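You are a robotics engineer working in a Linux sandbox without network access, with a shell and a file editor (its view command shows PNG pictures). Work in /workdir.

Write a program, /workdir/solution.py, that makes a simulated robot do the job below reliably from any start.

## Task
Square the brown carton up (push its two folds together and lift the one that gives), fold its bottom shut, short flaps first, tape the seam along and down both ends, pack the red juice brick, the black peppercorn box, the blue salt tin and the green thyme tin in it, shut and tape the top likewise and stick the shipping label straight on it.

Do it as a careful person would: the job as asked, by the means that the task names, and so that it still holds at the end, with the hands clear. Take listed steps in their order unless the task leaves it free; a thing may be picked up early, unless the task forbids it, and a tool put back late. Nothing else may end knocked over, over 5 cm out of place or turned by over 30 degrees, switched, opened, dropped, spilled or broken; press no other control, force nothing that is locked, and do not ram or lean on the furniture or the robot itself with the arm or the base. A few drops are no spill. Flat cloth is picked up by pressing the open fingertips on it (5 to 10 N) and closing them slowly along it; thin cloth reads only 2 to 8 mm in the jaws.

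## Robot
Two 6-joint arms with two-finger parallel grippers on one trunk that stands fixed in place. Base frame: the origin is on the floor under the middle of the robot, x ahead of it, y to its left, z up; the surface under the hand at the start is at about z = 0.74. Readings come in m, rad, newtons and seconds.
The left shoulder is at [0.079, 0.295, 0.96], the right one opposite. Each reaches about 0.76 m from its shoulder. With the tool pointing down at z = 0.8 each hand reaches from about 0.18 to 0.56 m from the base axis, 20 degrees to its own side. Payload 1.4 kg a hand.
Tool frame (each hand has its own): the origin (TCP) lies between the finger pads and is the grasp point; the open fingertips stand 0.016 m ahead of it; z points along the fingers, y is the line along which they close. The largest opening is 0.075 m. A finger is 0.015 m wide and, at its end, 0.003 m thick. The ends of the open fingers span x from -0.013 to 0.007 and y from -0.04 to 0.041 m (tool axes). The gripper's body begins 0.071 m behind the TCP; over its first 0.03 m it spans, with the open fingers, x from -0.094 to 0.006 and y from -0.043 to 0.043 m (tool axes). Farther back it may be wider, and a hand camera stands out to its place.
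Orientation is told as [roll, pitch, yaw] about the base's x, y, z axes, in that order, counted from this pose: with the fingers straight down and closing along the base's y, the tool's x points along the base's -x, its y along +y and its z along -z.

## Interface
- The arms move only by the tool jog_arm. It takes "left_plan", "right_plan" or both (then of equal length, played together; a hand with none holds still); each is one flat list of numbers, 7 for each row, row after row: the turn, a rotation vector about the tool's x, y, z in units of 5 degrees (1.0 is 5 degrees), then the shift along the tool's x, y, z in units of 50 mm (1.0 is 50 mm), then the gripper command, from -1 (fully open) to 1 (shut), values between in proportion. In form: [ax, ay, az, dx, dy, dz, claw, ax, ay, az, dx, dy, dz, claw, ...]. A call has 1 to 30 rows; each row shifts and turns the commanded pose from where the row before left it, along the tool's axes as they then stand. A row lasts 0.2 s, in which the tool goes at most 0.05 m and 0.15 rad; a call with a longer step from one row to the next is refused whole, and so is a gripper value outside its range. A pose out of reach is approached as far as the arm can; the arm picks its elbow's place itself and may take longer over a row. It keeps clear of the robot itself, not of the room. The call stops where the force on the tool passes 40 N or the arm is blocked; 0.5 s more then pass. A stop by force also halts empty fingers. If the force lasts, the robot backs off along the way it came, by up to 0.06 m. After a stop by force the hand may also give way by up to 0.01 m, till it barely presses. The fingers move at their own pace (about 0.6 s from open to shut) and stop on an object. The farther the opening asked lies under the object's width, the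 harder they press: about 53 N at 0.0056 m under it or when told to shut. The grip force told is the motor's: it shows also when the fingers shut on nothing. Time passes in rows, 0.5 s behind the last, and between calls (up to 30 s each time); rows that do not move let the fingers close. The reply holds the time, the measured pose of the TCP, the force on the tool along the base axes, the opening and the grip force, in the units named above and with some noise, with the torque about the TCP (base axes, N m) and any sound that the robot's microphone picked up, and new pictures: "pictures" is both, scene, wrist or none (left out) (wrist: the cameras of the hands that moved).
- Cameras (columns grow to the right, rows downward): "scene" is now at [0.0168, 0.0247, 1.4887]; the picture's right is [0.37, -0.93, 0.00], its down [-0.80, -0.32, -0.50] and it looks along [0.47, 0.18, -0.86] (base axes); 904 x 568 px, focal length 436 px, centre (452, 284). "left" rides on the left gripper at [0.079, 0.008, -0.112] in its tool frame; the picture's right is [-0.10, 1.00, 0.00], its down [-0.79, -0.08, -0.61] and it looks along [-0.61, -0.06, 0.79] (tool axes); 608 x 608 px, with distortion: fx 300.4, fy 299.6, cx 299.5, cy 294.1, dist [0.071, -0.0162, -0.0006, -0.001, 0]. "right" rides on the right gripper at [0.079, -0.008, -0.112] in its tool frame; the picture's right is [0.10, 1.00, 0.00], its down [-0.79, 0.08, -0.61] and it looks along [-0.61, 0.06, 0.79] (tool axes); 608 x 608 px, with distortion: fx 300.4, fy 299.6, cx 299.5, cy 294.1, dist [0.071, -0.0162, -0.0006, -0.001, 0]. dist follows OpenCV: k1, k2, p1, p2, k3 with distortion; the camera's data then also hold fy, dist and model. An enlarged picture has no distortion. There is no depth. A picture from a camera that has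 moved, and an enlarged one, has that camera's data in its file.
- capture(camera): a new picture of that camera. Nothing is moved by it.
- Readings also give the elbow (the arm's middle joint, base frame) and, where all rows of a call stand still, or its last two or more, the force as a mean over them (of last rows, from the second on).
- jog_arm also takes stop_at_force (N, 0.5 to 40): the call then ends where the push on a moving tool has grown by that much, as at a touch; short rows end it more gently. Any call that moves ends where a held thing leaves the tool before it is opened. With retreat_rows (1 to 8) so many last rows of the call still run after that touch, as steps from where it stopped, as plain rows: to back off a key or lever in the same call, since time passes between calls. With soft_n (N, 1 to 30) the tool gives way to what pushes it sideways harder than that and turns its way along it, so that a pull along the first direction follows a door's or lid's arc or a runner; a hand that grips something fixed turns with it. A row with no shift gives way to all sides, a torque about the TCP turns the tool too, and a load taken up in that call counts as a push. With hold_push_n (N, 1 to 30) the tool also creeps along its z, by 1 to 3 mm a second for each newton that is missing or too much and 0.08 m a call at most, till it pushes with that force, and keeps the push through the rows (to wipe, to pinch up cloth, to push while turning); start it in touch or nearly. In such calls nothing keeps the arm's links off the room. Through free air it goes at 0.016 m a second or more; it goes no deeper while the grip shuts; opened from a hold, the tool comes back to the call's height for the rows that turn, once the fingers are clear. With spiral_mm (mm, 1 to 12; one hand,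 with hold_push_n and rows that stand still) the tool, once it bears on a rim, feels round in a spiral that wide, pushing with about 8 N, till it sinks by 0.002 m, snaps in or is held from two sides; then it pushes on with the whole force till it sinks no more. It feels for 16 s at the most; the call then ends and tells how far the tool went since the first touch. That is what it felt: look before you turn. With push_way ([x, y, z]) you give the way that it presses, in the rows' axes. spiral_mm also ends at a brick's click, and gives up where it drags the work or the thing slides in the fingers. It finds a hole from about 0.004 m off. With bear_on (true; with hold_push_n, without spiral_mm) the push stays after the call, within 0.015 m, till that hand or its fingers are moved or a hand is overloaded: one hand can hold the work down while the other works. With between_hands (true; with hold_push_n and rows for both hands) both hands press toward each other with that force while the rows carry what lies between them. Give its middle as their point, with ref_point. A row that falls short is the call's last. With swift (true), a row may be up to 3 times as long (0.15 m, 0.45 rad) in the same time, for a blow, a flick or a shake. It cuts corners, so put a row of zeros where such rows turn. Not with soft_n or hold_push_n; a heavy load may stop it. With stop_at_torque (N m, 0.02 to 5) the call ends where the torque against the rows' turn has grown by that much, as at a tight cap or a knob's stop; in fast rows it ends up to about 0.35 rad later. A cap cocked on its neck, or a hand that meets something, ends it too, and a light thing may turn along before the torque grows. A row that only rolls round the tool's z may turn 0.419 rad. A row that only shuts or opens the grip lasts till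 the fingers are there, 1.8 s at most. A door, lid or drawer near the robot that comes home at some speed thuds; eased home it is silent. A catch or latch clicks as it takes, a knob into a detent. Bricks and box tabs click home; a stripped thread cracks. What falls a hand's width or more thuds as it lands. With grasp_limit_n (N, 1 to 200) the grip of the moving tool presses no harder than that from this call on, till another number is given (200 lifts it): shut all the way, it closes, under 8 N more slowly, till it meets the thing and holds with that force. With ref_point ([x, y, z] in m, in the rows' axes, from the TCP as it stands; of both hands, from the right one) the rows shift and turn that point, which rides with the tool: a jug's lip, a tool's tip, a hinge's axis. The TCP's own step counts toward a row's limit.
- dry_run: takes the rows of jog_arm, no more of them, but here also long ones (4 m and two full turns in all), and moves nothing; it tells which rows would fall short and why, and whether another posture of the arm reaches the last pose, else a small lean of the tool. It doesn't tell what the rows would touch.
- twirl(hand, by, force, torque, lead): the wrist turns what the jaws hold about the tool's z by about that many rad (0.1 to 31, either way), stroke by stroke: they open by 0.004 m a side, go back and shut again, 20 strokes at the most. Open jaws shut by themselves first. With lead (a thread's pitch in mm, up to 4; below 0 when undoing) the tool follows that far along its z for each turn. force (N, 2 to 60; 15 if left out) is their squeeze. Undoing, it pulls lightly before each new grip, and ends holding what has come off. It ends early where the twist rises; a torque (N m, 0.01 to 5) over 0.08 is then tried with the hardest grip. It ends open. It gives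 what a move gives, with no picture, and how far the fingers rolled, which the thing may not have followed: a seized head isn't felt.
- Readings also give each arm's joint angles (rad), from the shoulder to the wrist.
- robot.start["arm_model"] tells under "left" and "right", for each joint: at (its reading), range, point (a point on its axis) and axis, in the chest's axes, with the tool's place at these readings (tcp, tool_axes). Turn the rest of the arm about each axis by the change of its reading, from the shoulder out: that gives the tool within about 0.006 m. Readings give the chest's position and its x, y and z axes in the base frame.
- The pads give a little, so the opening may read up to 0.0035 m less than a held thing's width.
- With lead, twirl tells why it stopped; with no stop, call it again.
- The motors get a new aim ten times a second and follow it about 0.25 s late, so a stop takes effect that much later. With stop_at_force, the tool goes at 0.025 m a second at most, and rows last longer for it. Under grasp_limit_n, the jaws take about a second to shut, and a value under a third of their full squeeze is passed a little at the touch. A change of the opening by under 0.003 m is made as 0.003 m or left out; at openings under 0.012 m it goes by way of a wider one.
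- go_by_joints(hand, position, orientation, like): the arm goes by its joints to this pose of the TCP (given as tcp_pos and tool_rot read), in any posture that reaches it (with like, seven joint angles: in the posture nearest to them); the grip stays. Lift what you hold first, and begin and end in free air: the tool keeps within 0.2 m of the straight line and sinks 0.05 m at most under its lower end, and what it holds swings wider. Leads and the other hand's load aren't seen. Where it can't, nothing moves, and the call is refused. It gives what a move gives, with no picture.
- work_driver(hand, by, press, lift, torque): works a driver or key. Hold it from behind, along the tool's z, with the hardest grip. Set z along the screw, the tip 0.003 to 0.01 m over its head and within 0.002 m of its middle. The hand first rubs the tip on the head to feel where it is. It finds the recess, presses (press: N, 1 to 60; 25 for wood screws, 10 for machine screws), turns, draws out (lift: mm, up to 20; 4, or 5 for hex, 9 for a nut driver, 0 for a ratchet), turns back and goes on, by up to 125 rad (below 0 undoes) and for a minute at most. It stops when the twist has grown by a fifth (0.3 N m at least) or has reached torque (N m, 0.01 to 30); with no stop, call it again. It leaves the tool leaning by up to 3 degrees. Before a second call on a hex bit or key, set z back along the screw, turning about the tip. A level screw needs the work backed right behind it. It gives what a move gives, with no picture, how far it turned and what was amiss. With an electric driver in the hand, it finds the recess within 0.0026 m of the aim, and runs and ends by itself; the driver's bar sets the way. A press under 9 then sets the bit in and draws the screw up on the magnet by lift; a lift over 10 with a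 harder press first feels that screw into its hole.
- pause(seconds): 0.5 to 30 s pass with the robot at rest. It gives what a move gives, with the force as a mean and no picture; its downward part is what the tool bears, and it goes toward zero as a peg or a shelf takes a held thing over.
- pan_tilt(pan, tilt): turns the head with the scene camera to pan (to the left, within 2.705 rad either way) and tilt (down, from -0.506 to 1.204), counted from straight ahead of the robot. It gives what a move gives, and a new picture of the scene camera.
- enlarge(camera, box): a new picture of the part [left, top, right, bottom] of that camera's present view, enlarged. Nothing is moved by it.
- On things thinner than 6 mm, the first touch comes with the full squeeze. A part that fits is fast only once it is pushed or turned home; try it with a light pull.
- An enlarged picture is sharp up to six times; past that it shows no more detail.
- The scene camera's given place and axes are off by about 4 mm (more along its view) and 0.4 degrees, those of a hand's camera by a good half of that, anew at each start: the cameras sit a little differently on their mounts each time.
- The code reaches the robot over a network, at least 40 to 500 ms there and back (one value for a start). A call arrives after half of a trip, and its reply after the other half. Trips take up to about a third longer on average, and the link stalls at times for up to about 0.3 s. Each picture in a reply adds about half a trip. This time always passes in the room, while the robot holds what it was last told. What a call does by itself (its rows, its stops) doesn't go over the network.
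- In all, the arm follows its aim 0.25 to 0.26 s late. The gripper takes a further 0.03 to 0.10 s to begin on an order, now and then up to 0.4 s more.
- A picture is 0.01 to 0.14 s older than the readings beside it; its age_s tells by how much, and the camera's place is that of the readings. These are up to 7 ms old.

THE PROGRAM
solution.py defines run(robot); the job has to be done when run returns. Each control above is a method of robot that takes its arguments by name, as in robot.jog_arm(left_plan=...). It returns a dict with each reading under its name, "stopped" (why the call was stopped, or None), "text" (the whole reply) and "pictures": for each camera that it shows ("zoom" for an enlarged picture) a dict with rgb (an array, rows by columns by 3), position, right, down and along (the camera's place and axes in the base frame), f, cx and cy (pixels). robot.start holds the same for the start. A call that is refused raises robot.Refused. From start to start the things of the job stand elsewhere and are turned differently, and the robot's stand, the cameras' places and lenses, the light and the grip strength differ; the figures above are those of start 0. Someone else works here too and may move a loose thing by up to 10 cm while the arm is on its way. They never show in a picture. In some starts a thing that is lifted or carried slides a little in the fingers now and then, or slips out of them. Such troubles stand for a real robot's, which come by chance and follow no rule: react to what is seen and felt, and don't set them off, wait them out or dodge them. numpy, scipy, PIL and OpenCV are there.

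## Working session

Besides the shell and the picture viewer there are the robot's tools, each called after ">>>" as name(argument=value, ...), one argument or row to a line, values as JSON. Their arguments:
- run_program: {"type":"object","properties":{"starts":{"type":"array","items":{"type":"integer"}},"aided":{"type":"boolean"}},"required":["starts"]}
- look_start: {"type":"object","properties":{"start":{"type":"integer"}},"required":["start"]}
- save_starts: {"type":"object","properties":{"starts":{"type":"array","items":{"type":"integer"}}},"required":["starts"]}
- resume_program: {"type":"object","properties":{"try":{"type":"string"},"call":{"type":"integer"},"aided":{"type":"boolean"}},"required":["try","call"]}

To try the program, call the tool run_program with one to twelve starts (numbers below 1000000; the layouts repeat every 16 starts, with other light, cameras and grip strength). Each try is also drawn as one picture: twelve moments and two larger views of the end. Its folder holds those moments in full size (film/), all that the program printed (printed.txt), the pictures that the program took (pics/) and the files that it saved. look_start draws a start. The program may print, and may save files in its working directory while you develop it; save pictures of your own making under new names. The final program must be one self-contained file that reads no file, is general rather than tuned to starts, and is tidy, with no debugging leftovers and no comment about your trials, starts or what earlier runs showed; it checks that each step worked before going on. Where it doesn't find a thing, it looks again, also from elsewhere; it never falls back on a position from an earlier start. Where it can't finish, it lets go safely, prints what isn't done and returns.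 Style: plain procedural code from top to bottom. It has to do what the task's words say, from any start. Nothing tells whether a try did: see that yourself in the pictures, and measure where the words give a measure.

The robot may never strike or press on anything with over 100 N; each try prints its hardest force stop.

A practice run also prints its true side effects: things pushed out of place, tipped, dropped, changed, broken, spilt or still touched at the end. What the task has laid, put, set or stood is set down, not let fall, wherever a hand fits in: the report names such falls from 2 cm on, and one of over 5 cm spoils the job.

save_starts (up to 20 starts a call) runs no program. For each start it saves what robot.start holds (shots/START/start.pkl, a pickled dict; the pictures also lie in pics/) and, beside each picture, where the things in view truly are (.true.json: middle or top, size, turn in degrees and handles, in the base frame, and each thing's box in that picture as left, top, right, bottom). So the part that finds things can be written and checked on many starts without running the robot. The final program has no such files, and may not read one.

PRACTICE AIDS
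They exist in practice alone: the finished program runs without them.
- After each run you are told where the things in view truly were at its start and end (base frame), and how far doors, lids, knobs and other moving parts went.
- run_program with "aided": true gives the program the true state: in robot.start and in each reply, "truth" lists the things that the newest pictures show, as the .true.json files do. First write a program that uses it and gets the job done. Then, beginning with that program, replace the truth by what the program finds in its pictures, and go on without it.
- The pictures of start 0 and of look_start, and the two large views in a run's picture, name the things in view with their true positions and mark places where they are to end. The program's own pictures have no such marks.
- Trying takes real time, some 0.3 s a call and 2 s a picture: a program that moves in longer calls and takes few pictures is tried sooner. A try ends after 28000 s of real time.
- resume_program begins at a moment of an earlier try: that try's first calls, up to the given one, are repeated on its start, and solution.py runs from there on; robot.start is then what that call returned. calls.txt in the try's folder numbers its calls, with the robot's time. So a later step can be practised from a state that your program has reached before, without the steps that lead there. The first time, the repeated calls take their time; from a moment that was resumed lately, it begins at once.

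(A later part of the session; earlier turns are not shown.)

```bash
cd /workdir && cat src/b_see.py src/c_find.py
```

```text
# ---- pictures
CYLINDER = np.array([level(a * D) + z * Z for a in range(0, 360, 20) for z in (-1, 1)])
HUES = {'white': V(0, 0, 0.2), 'bright': V(0.4, 0.4, 0.2), 'grey': V(-0.9, 0, 1.2), 'red': V(0.18, -0.24, 0), 'green': V(-0.16, 0.38, -0.32), 'blue': V(-0.36, 0, 0.28), 'tape': V(1.05, -0.95, 0)}
def solids(boxes, form=CORNERS): return [(T, form * half) for T, half in boxes]
def camera_frame(p): return frame(Rotation.from_matrix(np.column_stack([p['right'], p['down'], p['along']])).as_matrix(), p['position'])
def picture(p):
    """A picture freed of distortion, with its camera's frame and matrix."""
    M = np.array([[p['f'], 0, p['cx']], [0, p.get('fy', p['f']), p['cy']], [0, 0, 1]]); rgb = np.asarray(p['rgb'], np.uint8)
    if 'dist' in p: rgb = cv2.undistort(rgb, M, np.array(p['dist'], float))
    return {'rgb': rgb.astype(np.float32), 'T': camera_frame(p), 'M': M, 'hidden': np.zeros(rgb.shape[:2], np.uint8)}
def pixel(pic, P, T=None):
    p = at(inv(pic['T'] if T is None else T), P) @ pic['M'].T
    return p[..., :2] / np.maximum(p[..., 2:], 1e-3)
def sample(image, uv, border=0):
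    uv = np.asarray(np.clip(uv, -1e4, 1e4), np.float32); flat = uv.reshape(len(uv), -1, 2)
    return cv2.remap(image, flat[..., 0], flat[..., 1], cv2.INTER_LINEAR, borderValue=border).reshape(uv.shape[:-1] + image.shape[2:])
def paint(pic, bodies):
    """The mask of what these convex bodies cover."""
    mask = np.zeros(pic['hidden'].shape, np.uint8)
    for T, points in bodies:
        P = at(T, points); P = P[at(inv(pic['T']), P)[:, 2] > 0.01]
        if len(P): cv2.fillConvexPoly(mask, cv2.convexHull(np.clip(pixel(pic, P) * 8, -1e5, 1e5).astype(np.int32)), 1, shift=3)
    return mask
def hide(pic, P, r):
    """Mark what these balls hide."""
    for c, radius in zip(at(inv(pic['T']), P), r):
        if c[2] < 0.3 * norm(c) or norm(c) < 1.05 * radius: continue
        rim = (c + CYLINDER[::2, :2] @ axes(c, Y)[:, :2].T * radius / np.sqrt(1 - radius ** 2 / dot(c, c))) @ pic['M'].T
        if rim[:, 2].min() > 0.002: cv2.fillConvexPoly(pic['hidden'], (rim[:, :2] / rim[:, 2:]).astype(np.int32), 1)
def view(camera, p):
    """A picture with its camera's corrected place, and what the robot itself hides in it."""
    pic = picture(p); pic['told'] = pic['T']
    if camera == 'scene': pic['T'] = pic['T'] @ nudge(S['head'])
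    else:
        pic['q'] = joints(camera); pic['T'] = pose(camera) @ inv(reading(camera)) @ pic['T'] @ nudge(S['fix'][camera][18:])
        pic['hidden'][max(0, int(p['cy'] + 0.42 * p['f'])):] = 1
    for hand in HANDS:
        P, r = balls(hand, joints(hand), opening(hand)); n = 2 * len(FINGER) if hand == camera else None
        hide(pic, P[:n], r[:n] + (0.003 if hand == camera else 0.008))
        if hand != camera: hide(pic, BASE[hand] + np.outer((-0.04, 0.02, 0.08), Z), [0.055] * 3)
    for T, half in S['things']['plate']: pic['hidden'] |= paint(pic, [(T, GRID * (half + 0.004) + z * half * Z) for z in (-1, 1)])
    pic['hidden'][:5] = pic['hidden'][-5:] = pic['hidden'][:, :5] = pic['hidden'][:, -5:] = 1
    return pic
def look(camera): return view(camera, call('capture', camera=camera)['pictures'][camera])
def turn_head(pan, tilt=1.0):
    pic = view('scene', call('pan_tilt', pan=pan, tilt=tilt)['pictures']['scene']); S['eye'] = {k: pic[k] for k in ('T', 'M')}
    return pic
def close_up(point, half):
    """A picture from the head, enlarged to this many metres round the point."""
    size = V(*S['size']); r = half * S['eye']['M'][0, 0] / norm(point - S['eye']['T'][:3, 3])
    if (np.abs(pixel(S['eye'], point) - size / 2) + r > size / 2).any(): turn_head(heading(point))
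    r = size * min(r / size[1], 0.5)
    u = np.clip(pixel(S['eye'], point), r, size - r)
    return view('scene', call('enlarge', camera='scene', box=[int(a) for a in np.r_[u - r, u + r]])['pictures']['zoom'])
def tone(pic, name):
    """How strongly each pixel shows this colour; the print on the items is filled in."""
    if name not in pic:
        c = cv2.GaussianBlur(pic['rgb'], (0, 0), 0.8) + 10; size = int(0.006 * pic['M'][0, 0] / (pic['T'][2, 3] - TABLE)) * 2 + 1
        image = np.float32(-0.2 * np.log(c.max(-1)) if name == 'black' else c @ V(1, 0, -1) / c.sum(-1) if name == 'brown' else np.log(c) @ HUES[name])
        pic[name] = image if name in ('brown', 'white', 'bright', 'grey', 'tape') else cv2.morphologyEx(image, cv2.MORPH_CLOSE, cv2.getStructuringElement(cv2.MORPH_ELLIPSE, (size, size)))
    return pic[name]
def outline(pic, bodies, step=4):
    """Points on the bodies' common outline: whose they are, where on it, the outward direction in the picture, and their pixels."""
    whose, local, normal, uv = [], [], [], []
    for k, (T, points) in enumerate(bodies):
        c = pixel(pic, at(T, points)); ring = cv2.convexHull(c.astype(np.float32), returnPoints=False)[:, 0]
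        for i, j in zip(ring, np.roll(ring, -1)):
            n = min(int(norm(c[j] - c[i]) / step + 0.5), 150)
            if not n: continue
            p = points[i] + (points[j] - points[i]) * ((np.arange(n) + 0.5) / n)[:, None]
            whose += [k] * n; local.append(p); uv.append(pixel(pic, at(T, p))); normal += [unit((c[j] - c[i])[::-1] * (1, -1))] * n
    if not whose: return np.zeros(0, int), np.zeros((0, 3)), np.zeros((0, 2)), np.zeros((0, 2))
    whose, local, normal, uv = np.array(whose), np.vstack(local), np.array(normal), np.vstack(uv)
    mask = paint(pic, bodies); rim = cv2.findContours(cv2.morphologyEx(mask, cv2.MORPH_CLOSE, np.ones((7, 7))), cv2.RETR_EXTERNAL, cv2.CHAIN_APPROX_SIMPLE)[0]
    mask = cv2.drawContours(mask, rim, -1, 1, cv2.FILLED).astype(np.float32)
    free = (sample(mask, uv + 2 * normal) + sample(mask, uv + 6 * normal) < 0.3) & (sample(mask, uv - 4 * normal) > 0.5)
    return whose[free], local[free], normal[free], uv[free]
def edges(pic, image, uv, normal, reach):
    """Where, along each normal, the image steps down; by how much; and whether that line is in plain view."""
    w = max(2, reach // 4); t = np.arange(-reach - w, reach + w + 1.0)
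    lines = uv[:, None] + t[:, None] * normal[:, None]
    run = np.cumsum(sample(image, lines), 1)
    fall = (2 * run[:, w:-w] - run[:, :-2 * w] - run[:, 2 * w:]) / w
    i = (fall * np.exp(-0.3 * (t[w:-w] / reach) ** 2))[:, 1:-1].argmax(1) + 1; k = np.arange(len(uv))
    a, b, c = fall[k, i - 1], fall[k, i], fall[k, i + 1]
    off = t[w + i] + 0.5 + np.clip(0.5 * (a - c) / np.minimum(a - 2 * b + c, -1e-6), -1, 1)
    return off, b, sample(pic['hidden'].astype(np.float32), lines, 1).max(1) < 0.5
def solve(misfit, x, spread, scale, times=3):
    """Robust least squares with a pull toward zero; spread is each unknown's likely size."""
    for _ in range(times):
        r = misfit(x); J = np.column_stack([misfit(x + 1e-3 * s * e) - r for s, e in zip(spread, np.eye(len(x)))]) / 1e-3
        w = 1 / (1 + (r / scale) ** 2) ** 2 / scale ** 2
        x = x - spread * np.linalg.solve(J.T @ (J * w[:, None]) + np.eye(len(x)), J.T @ (w * r) + x / spread)
    return x
def fit_outline(pics, colour, shape, x, spread, reaches, camera=lambda x, pic: pic['T'], part=0.85):
    """Fit the unknowns x so that the outline of the bodies shape(x) lies on the edges of this colour; gives the share of it that does."""
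    for reach in reaches:
        seen, strength, bodies, count, whole = [], [], shape(x), 0, 0
        for pic in pics:
            moved = dict(pic, T=camera(x, pic)); whose, local, normal, uv = outline(moved, bodies)
            if not len(uv): continue
            off, fall, clear = edges(pic, tone(pic, colour), uv, normal, reach); ok = clear & (fall > 0.03); count += clear.sum(); whole = max(whole, len(uv))
            seen.append((pic, whose[ok], local[ok], normal[ok], dot(uv[ok], normal[ok]) + off[ok])); strength += list(np.minimum(fall[ok] / 0.07, 1))
        if count < 12: return x, 0
        def misfit(x):
            T = np.array([b[0] for b in shape(x)])
            return np.concatenate([dot(pixel(pic, (T[k, :3, :3] @ p[..., None])[..., 0] + T[k, :3, 3], camera(x, pic)), n) - goal for pic, k, p, n, goal in seen])
        x = solve(misfit, x, spread, reach / 2.5)
    return x, dot(np.abs(misfit(x)) < reach / 2, strength) / max(count, part * whole)
def slid(T, x):
    """A frame turned about the upright through its origin by x[2], and shifted by x[0] and x[1]."""
    return frame(rz(x[2]) @ T[:3, :3], T[:3, 3] + V(x[0], x[1], 0))
def scan(pics, colour, plates, spots, turns, margin):
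    """The few frames, at these spots and turns, in which this colour best steps down across the rims of these plates."""
    rim = GRID[np.abs(GRID).max(1) > 0.99]; rim = np.vstack([rim, rim * np.where(np.abs(rim) < 1, 0.6, 1)])
    inner, outer = [np.vstack([at(T, rim * np.maximum(half + m, half / 4)) for T, half in plates]) for m in (-margin, margin)]
    score, seen = np.zeros((2, len(turns), len(spots)))
    for pic in pics:
        image = np.where(pic['hidden'], np.nan, cv2.GaussianBlur(tone(pic, colour), (0, 0), 1.5)).astype(np.float32)
        for k, turn in enumerate(turns):
            a, b = [sample(image, pixel(pic, spots[:, None] + P @ rz(turn).T), np.nan) for P in (inner, outer)]
            score[k] += np.nan_to_num(np.clip(a - b, -0.05, 0.3)).sum(1); seen[k] += np.isfinite(a - b).sum(1)
    best = []; score /= np.sqrt(seen + 1)
    for _ in range(3):
        k, i = np.unravel_index(score.argmax(), score.shape); best.append(frame(rz(turns[k]), spots[i])); score[:, norm(spots - spots[i]) < 5 * margin] = -1
    return best
def refine(pics, colour, bodies, T, slack, part=0.85):
    """The frame near T in which the outline of these bodies fits the pictures, and the share of it that does."""
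    pixels = max(pic['M'][0, 0] / norm(pic['T'][:3, 3] - T[:3, 3]) for pic in pics); size = max(norm(at(B, points)).max() for B, points in bodies)
    x, share = fit_outline(pics, colour, lambda x: [(slid(T, x) @ B, points) for B, points in bodies], np.zeros(3), V(slack, slack, slack / size) * 2, np.geomspace(max(slack * pixels, 6), max(0.004 * pixels, 4), 4).astype(int), part=part)
    return slid(T, x), share
def spread_over(T, half, step):
    """Points that cover this level rectangle."""
    return at(T, np.array(list(itertools.product(np.arange(-half[0], half[0], step), np.arange(-half[1], half[1], step), [0]))))
# ---- the things, and where they are
LENGTH, WIDTH, HEIGHT, FLAP, BOARD = 0.21, 0.15, 0.106, 0.0755, 0.0035
LABEL = V(0.114, 0.076)
ITEMS = {'red juice brick': V(0.085, 0.048, 0.036), 'blue salt tin': V(0.052, 0.052, 0.04), 'green thyme tin': V(0.046, 0.046, 0.038), 'black peppercorn box': V(0.068, 0.044, 0.03)}
def offset(*p): return frame(np.eye(3), p)
def panels(K, skew=np.pi / 2, flaps=np.zeros((2, 4))):
    """The carton's boards as boxes: 4 walls (front, left, back, right), their bottom flaps, their top flaps."""
    d = V(-np.cos(skew), np.sin(skew), 0) * WIDTH / 2
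    ring = [-X * LENGTH / 2 - d, X * LENGTH / 2 - d, X * LENGTH / 2 + d, -X * LENGTH / 2 + d]
    walls, lids = [], [[], []]
    for i in range(4):
        p, q = ring[i], ring[(i + 1) % 4]; u = unit(q - p); out = V(u[1], -u[0], 0); mid = (p + q + out * BOARD) / 2; h = HEIGHT / 2 - 0.004 * (i % 2)
        walls.append(box(K @ frame(np.transpose([u, Z, out]), mid), norm(q - p), 2 * h, BOARD))
        for end, up in enumerate((-1, 1)):
            c, s = np.cos(flaps[end][i]), np.sin(flaps[end][i]); v = c * up * Z - s * out
            lids[end].append(box(K @ frame(np.transpose([u, v, c * up * out + s * Z]), mid + up * h * Z + v * FLAP / 2), norm(q - p) - 0.006, FLAP, BOARD))
    return walls + lids[0] + lids[1]
def lying(C, skew):
    """The frame of the carton lying on its front wall. C is that wall's frame: x toward the top flaps, y toward the left fold."""
    R = C[:3, [1, 2, 0]]
    return frame(R, C[:3, 3] + BOARD * Z + R @ V(-np.cos(skew), np.sin(skew), 0) * WIDTH / 2)
TOP = box(offset(0, 0, -0.012), 0.7, 0.95, 0.024)
LEAFLET = box(frame(ry(-60 * D), (0.076, 0, 0.132)), 0.305, 0.42, 0.003)
ROLL, HANDLE = box(offset(0.0345, 0.0075, 0), 0.108, 0.108, 0.048), box(offset(-0.089, -0.017, 0), 0.125, 0.019, 0.028)
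SHEET = box(offset(0, -WIDTH / 2, 0.005), HEIGHT + 2 * FLAP, LENGTH + WIDTH, 0.01)
# For each kind: its colour, its height, its plates to scan for, its bodies, the turns to try, its obstacles.
KINDS = {'table': ('grey', 0, [TOP], solids([TOP]), np.arange(-60, 61, 2.5), [box(offset(0, 0, -0.1), 4, 4, 0.2), box(offset(0, 0.625, 0), 4, 0.3, 4), box(offset(0.5, 0, 0), 0.3, 4, 4), box(offset(0, -1.005, 0), 0.7, 1, 0.085)]),
         'leaflet': ('white', 0, [LEAFLET], solids([LEAFLET]), np.arange(-30, 31, 5), [LEAFLET, box(offset(0.14, 0, 0.08), 0.1, 0.42, 0.16)]),
         'label': ('white', 0.075, [box(np.eye(4), *LABEL, 0)], solids([box(np.eye(4), *LABEL, 0.0005)]), np.arange(-60, 61, 8), [box(offset(0.026, 0, -0.0375), 0.118, 0.12, 0.075), box(offset(-0.045, 0, 0), 0.024, 0.1, 0.004)]),
         'gun': ('brown', 0.029, [ROLL, HANDLE], solids([ROLL], CYLINDER) + solids([HANDLE]), np.arange(0, 360, 6),
                 [box(offset(0.0345, 0.0075, 0), 0.11, 0.11, 0.058), box(offset(0.12, -0.03, 0), 0.07, 0.065, 0.058), box(offset(-0.09, -0.017, 0), 0.13, 0.024, 0.034)]),
         'carton': ('brown', 0, [SHEET], solids(panels(lying(np.eye(4), 2 * D), 2 * D)), np.arange(-90, 90, 4), [SHEET])}
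def item_kinds(name):
    """The ways in which an item can rest on the table, the upright one first."""
    colour, size = name.split()[0], ITEMS[name]; round_ = name.endswith('tin')
    for R in (np.eye(3), rx(90 * D), ry(90 * D))[:3 - round_]:
        whole = box(np.eye(4), *np.abs(R @ size)); turns = [0] if round_ and R[2, 2] > 0.5 else np.arange(0, 180, 15)
        yield colour, whole[1][2], [whole], solids([box(frame(R, 0 * Z), *size)], CYLINDER if round_ else CORNERS), np.array(turns), [whole]
def set_thing(name, T, kind=None):
    S['kind'][name] = kind = kind or S['kind'][name]; S['at'][name] = T = T if len(kind[4]) > 1 else offset(*T[:3, 3]); S['things'][name] = [(T @ B, half) for B, half in kind[5]]
def slots_show(pics, C):
    """How dark the slots between the flat carton's flaps are, if it lies in this frame."""
    lines = at(C, np.array([[(x * side, LENGTH / 2 - WIDTH + y, 0.012) for y in np.arange(-0.012, 0.0121, 0.001)] for x in np.arange(0.065, 0.12, 0.005) for side in (1, -1)]))
    light = np.vstack([sample(np.where(pic['hidden'], np.nan, tone(pic, 'white')), pixel(pic, lines), np.nan) for pic in pics])
    return np.nansum(np.median(light, 1) - light.min(1)) / max(np.isfinite(light).all(1).sum(), 1)
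def without_others(name, pics):
    """These pictures with the other things hidden that stand up from the table."""
    others = [b for n in S['at'] if n not in (name, 'table') for b in solids(S['things'][n])]
    return [dict(pic, hidden=pic['hidden'] | paint(pic, others)) for pic in pics]
def kinds(name): return list(item_kinds(name)) if name in ITEMS else [KINDS[name]]
def likely(kind, pics, T, half):
    """The few frames in this rectangle where a thing of this kind is most likely to be, and how far off they may be."""
    colour, height, plates, _, turns, _ = kind; margin = np.clip(max(half[1] for _, half in plates) / 8, 0.009, 0.02)
    return scan(pics, colour, plates, spread_over(frame(T[:3, :3], V(*T[:2, 3], TABLE + height)), half, margin), turns * D + heading(T[:3, 0]), margin), margin
def find(name, pics, T, half):
    """Search this rectangle for a thing: its frame, the share of its outline that is seen to fit, and its kind."""
    best = None, 0, None; pics = without_others(name, pics); half_turn = frame(rz(np.pi), -WIDTH * Y)
    for kind in kinds(name):
        frames, margin = likely(kind, pics, T, half)
        for G, slack in itertools.product(frames + [G @ half_turn for G in frames if name == 'carton'], (1.3 * margin, 2.2 * margin)):
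            G, share = refine(pics, kind[0], kind[3], G, slack)
            if share > best[1] + 0.2 * (kind is not best[2]) and (name != 'carton' or slots_show(pics, G) > slots_show(pics, G @ half_turn)): best = G, share, kind
    return best
def views(hand, point, near, far, count=100000):
    """Free postures in which the hand's camera sees this point from between these distances."""
    Q = S['rng'].uniform(LOW + V(0.5, 0.7, 0.6, 0.1, 0.15, 0.1), HIGH - V(0.9, 0.6, 0.3, 0.1, 0.15, 0.1), (count, 6))
    T = fk(hand, Q) @ S['mount'][hand]; v = point - T[:, :3, 3]; d = norm(v); v = unit(v)
    ok = (d > near) & (d < far) & (dot(v, T[:, :3, 2]) > np.cos(26 * D)) & (v[:, 2] < -0.55) & (dot(v, T[:, :3, 1]) < 0.1)
    ok &= np.min([box_gap(S['things']['plate'][0], point - v * d[:, None] * t) for t in np.linspace(0.2, 1, 9)], 0) > 0.03; Q = Q[ok]
    return Q[gap(hand, Q) > 0.05]
def look_at(point):
    """A picture of this point from the nearer hand's camera, clear of the fingers, or none."""
    hand = min(HANDS, key=lambda hand: norm(point - BASE[hand])); Q = views(hand, point, 0.25, 0.45)
    if not len(Q): return []
    T = fk(hand, Q) @ S['mount'][hand]; v = unit(point - T[:, :3, 3])
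    travel(hand, Q[(norm(Q - S['aim'][hand]) * 0.1 + v[:, 2] + 1.5 * dot(v, T[:, :3, 1])).argmin()], 0.075, room=0.04)
    pic = look(hand); park(hand)
    return [pic]
def park(*hands):
    """Bring these hands, or both, out of the head's view of the table."""
    def park_one(hand):
        Q = np.array([(turn if hand == 'left' else -turn, back, 1.5, 1.25, 0, 0) for turn in (0.3, 0.15, 0, -0.15) for back in (-0.35, -0.55, -0.75)])
        q = Q[np.minimum(gap(hand, Q, skip=['arm']), 0.045).argmax() if 'table' in S['at'] else 7]
        if norm(q - S['aim'][hand]) > 0.05: travel(hand, q)
    for hand in [hand for hand in hands or HANDS if attempt(park_one, hand)]: park_one(hand)
def looks(pics):
    """These pictures, then pictures with the head turned, then pictures of the table from the hands."""
    yield list(pics) or [look('scene')]
    park(); yield [turn_head(S['pan'] + turn, 1.1) for turn in (0.6, -0.6)] + [turn_head(S['pan'])]
    for x, y in ((-0.15, -0.3), (-0.2, 0.3), (0.1, -0.1), (-0.2, 0), (0.1, 0.3)) * ('table' in S['at']):
        pics = look_at(at(S['at']['table'], x, y, 0))
        if pics: yield pics
def middle_of(name):
    """The middle of a thing, and how far it reaches from there."""
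    P = np.vstack([at(T, points) for T, points in solids(S['things'][name])]); middle = (P.min(0) + P.max(0)) / 2
    return middle, norm(P - middle).max()
SEEN = {'table': 0.45, 'leaflet': 0.35, 'carton': 0.4, 'label': 0.7, 'gun': 0.75}
def hunt(name, pics=()):
    """Search for a thing all over the table; a small one is made sure of in a close-up."""
    T, half = (S['at']['table'], TOP[1] - 0.03) if name != 'table' and 'table' in S['at'] else (place(0.45, -0.15, 0), V(0.35, 0.4))
    for pics in looks(pics):
        for G in likely(kinds(name)[0], without_others(name, pics), T, half)[0] if name in (*ITEMS, 'gun') and 'q' not in pics[0] else [None]:
            G, share, kind = find(name, pics, T, half) if G is None else find(name, [close_up(G[:3, 3], 0.1 if name in ITEMS else 0.18)], G, V(0.036, 0.036))
            if share > 0.3 and ('q' in pics[0] or name in (*ITEMS, 'gun') and share < SEEN.get(name, 0.6)): G, share, kind = find(name, look_at(G[:3, 3]) or pics, G, V(0.08, 0.08))
            P('  hunt', name, round(share, 2))  # dev
            if share > SEEN.get(name, 0.6):
                versus(name, G)  # dev
                return set_thing(name, G, kind)
    raise Failed('the %s is not to be seen' % name)
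def check(name, pics, slack=0.012, part=0.85):
    """Fit a thing near its last place; gives whether it is still there."""
    colour, _, _, bodies, _, _ = S['kind'][name]; T, share = refine(without_others(name, pics), colour, bodies, S['at'][name], slack, part)
    there = share > min(SEEN.get(name, 1), 0.6, part + 0.08)
    if there: set_thing(name, T)
    versus(name, T, '%.2f' % share)  # dev
    draw(pics[0], [[(T @ B, p) for B, p in bodies]], 'fit_%03d_%s.jpg' % (S['n'], name.split()[0]))  # dev
    return there
def in_view(name, pic):
    """Whether little hides a thing's last place in this picture."""
    return sample(without_others(name, [pic])[0]['hidden'], pixel(pic, np.vstack([at(S['at'][name] @ B, points) for B, points in S['kind'][name][3]])), 1).mean() <= 0.25
def watch():
    """Look whether the loose things in view are still in their places, and find those that are not."""
    pic = look('scene'); pic['hidden'] |= paint(pic, solids(S['things']['carton']))
    for name in [name for name in S['at'] if name in (*ITEMS, 'gun') and in_view(name, pic)]:
        colour, _, _, bodies, _, _ = S['kind'][name]; T = S['at'][name]; G, share = refine(without_others(name, [pic]), colour, bodies, T, 0.01, 0.5)
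        if share < 0.5 or norm((G - T)[:3, 3]) > 0.008:
            P('  watch', name, round(share, 2), np.round((G - T)[:3, 3], 3))  # dev
            locate(name)
def locate(name):
    """Measure closely where a thing is, and search for it if it is not at its last place."""
    for _ in range(3):
        middle, size = middle_of(name)
        if check(name, [close_up(middle, size + 0.03)]): return
        pics = look_at(middle)
        if pics and check(name, pics, 0.025): return
        hunt(name)
    raise Failed('the %s cannot be made out' % name)
def calibrate_head():
    """Learn how the head's camera sits on its mount, from pictures of the flat carton with the head turned several ways."""
    C = S['at']['carton']; middle = at(C, SHEET[0][:3, 3]); bodies = KINDS['carton'][3]; pics = []
    for turn, tilt in ((0.6, 1.0), (0, 0.75), (-0.6, 1.0), (0, 1.2)):
        turn_head(heading(middle) + turn, tilt); pics.append(close_up(middle, 0.2))
    spread = np.r_[[0.35 * D] * 3, 0.003, 0.003, 0.005, 0.02, 0.02, 0.1]
    x, share = fit_outline(pics, 'brown', lambda x: [(slid(C, x[6:]) @ B, points) for B, points in bodies], np.zeros(9), spread, (24, 12, 6, 4, 4), lambda x, pic: pic['told'] @ nudge(x[:6]))
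    if share > 0.5: S['head'] = x[:6]; set_thing('carton', slid(C, x[6:]))
    P('head', round(share, 2), np.round(x[:3] / D, 2), np.round(x[3:6] * 1e3, 1))  # dev
    turn_head(S['pan'])
    return share > 0.5
ARM_SPREAD = np.r_[V(1, 1, 1, 2.5, 2.5, 2.5) * D, [0.07] * 6, [0.6 * D] * 3, [0.006] * 3, [0.25 * D] * 3, [0.002] * 3]
def calibrate(hand, count=14):
    """Learn where the arm truly stands, from pictures of the flat carton that its camera takes in many postures."""
    C = S['at']['carton']; bodies = [(C @ B, points) for B, points in KINDS['carton'][3]]; mount = S['mount'][hand]
    Q = views(hand, at(C, SHEET[0][:3, 3]), 0.27, 0.42, 300000); stops, pics = list(Q[:1]), []
    while len(stops) < min(count, len(Q)): stops.append(Q[np.min([norm((Q - q) * V(2, 2, 2, 1, 1, 0.7)) for q in stops], 0).argmax()])
    while stops:
        travel(hand, stops.pop(np.argmin([norm(q - S['aim'][hand]) for q in stops])), 0.075, room=0.04); pics.append(look(hand))
    park(hand)
    x, share = fit_outline(pics, 'brown', lambda x: bodies, np.zeros(24), ARM_SPREAD, (40, 40, 24, 12, 6, 4), lambda x, pic: links(hand, pic['q'], x)[0] @ mount @ nudge(x[18:]))
    P('calibrated', hand, len(Q), round(share, 2), np.round(x[:6] / D, 1), np.round(x[6:12], 2), np.round(x[12:15] / D, 1), np.round(x[15:18] * 1e3))  # dev
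    if share > 0.5: S['fix'][hand] = x
    return share > 0.5
def survey():
    """Find the table and all that is on it, and learn the cameras' and the arms' errors."""
    S['pan'] = 0; S['things']['unseen'] = [box(offset(0, 0, TABLE), 3, 3, 0.08)]; park()
    hunt('carton', [turn_head(pan) for pan in (0.5, -0.6, 0)]); S['pan'] = heading(S['at']['carton'][:3, 3]) / 2
    if not any(calibrate_head() or hunt('carton') for _ in range(3)): raise Failed('the head does not agree with its camera')
    pics = [turn_head(S['pan'] + turn) for turn in (0.5, -0.5, 0)]
    for name in ('table', 'leaflet', 'label'): hunt(name, pics)
    for hand in HANDS:
        for attempt in range(3):
            locate('carton'); before = S['at']['carton']; good = calibrate(hand); locate('carton')
            if good and norm((S['at']['carton'] - before)[:3, 3]) < 0.005: break
        else: raise Failed('the %s arm does not agree with its camera' % hand)
    for name in ('gun', *ITEMS): hunt(name)
    del S['things']['unseen']; S['home'] = dict(S['at']); set_carton(lying(S['at']['carton'], 2 * D), 2 * D, np.zeros((2, 4)))
```

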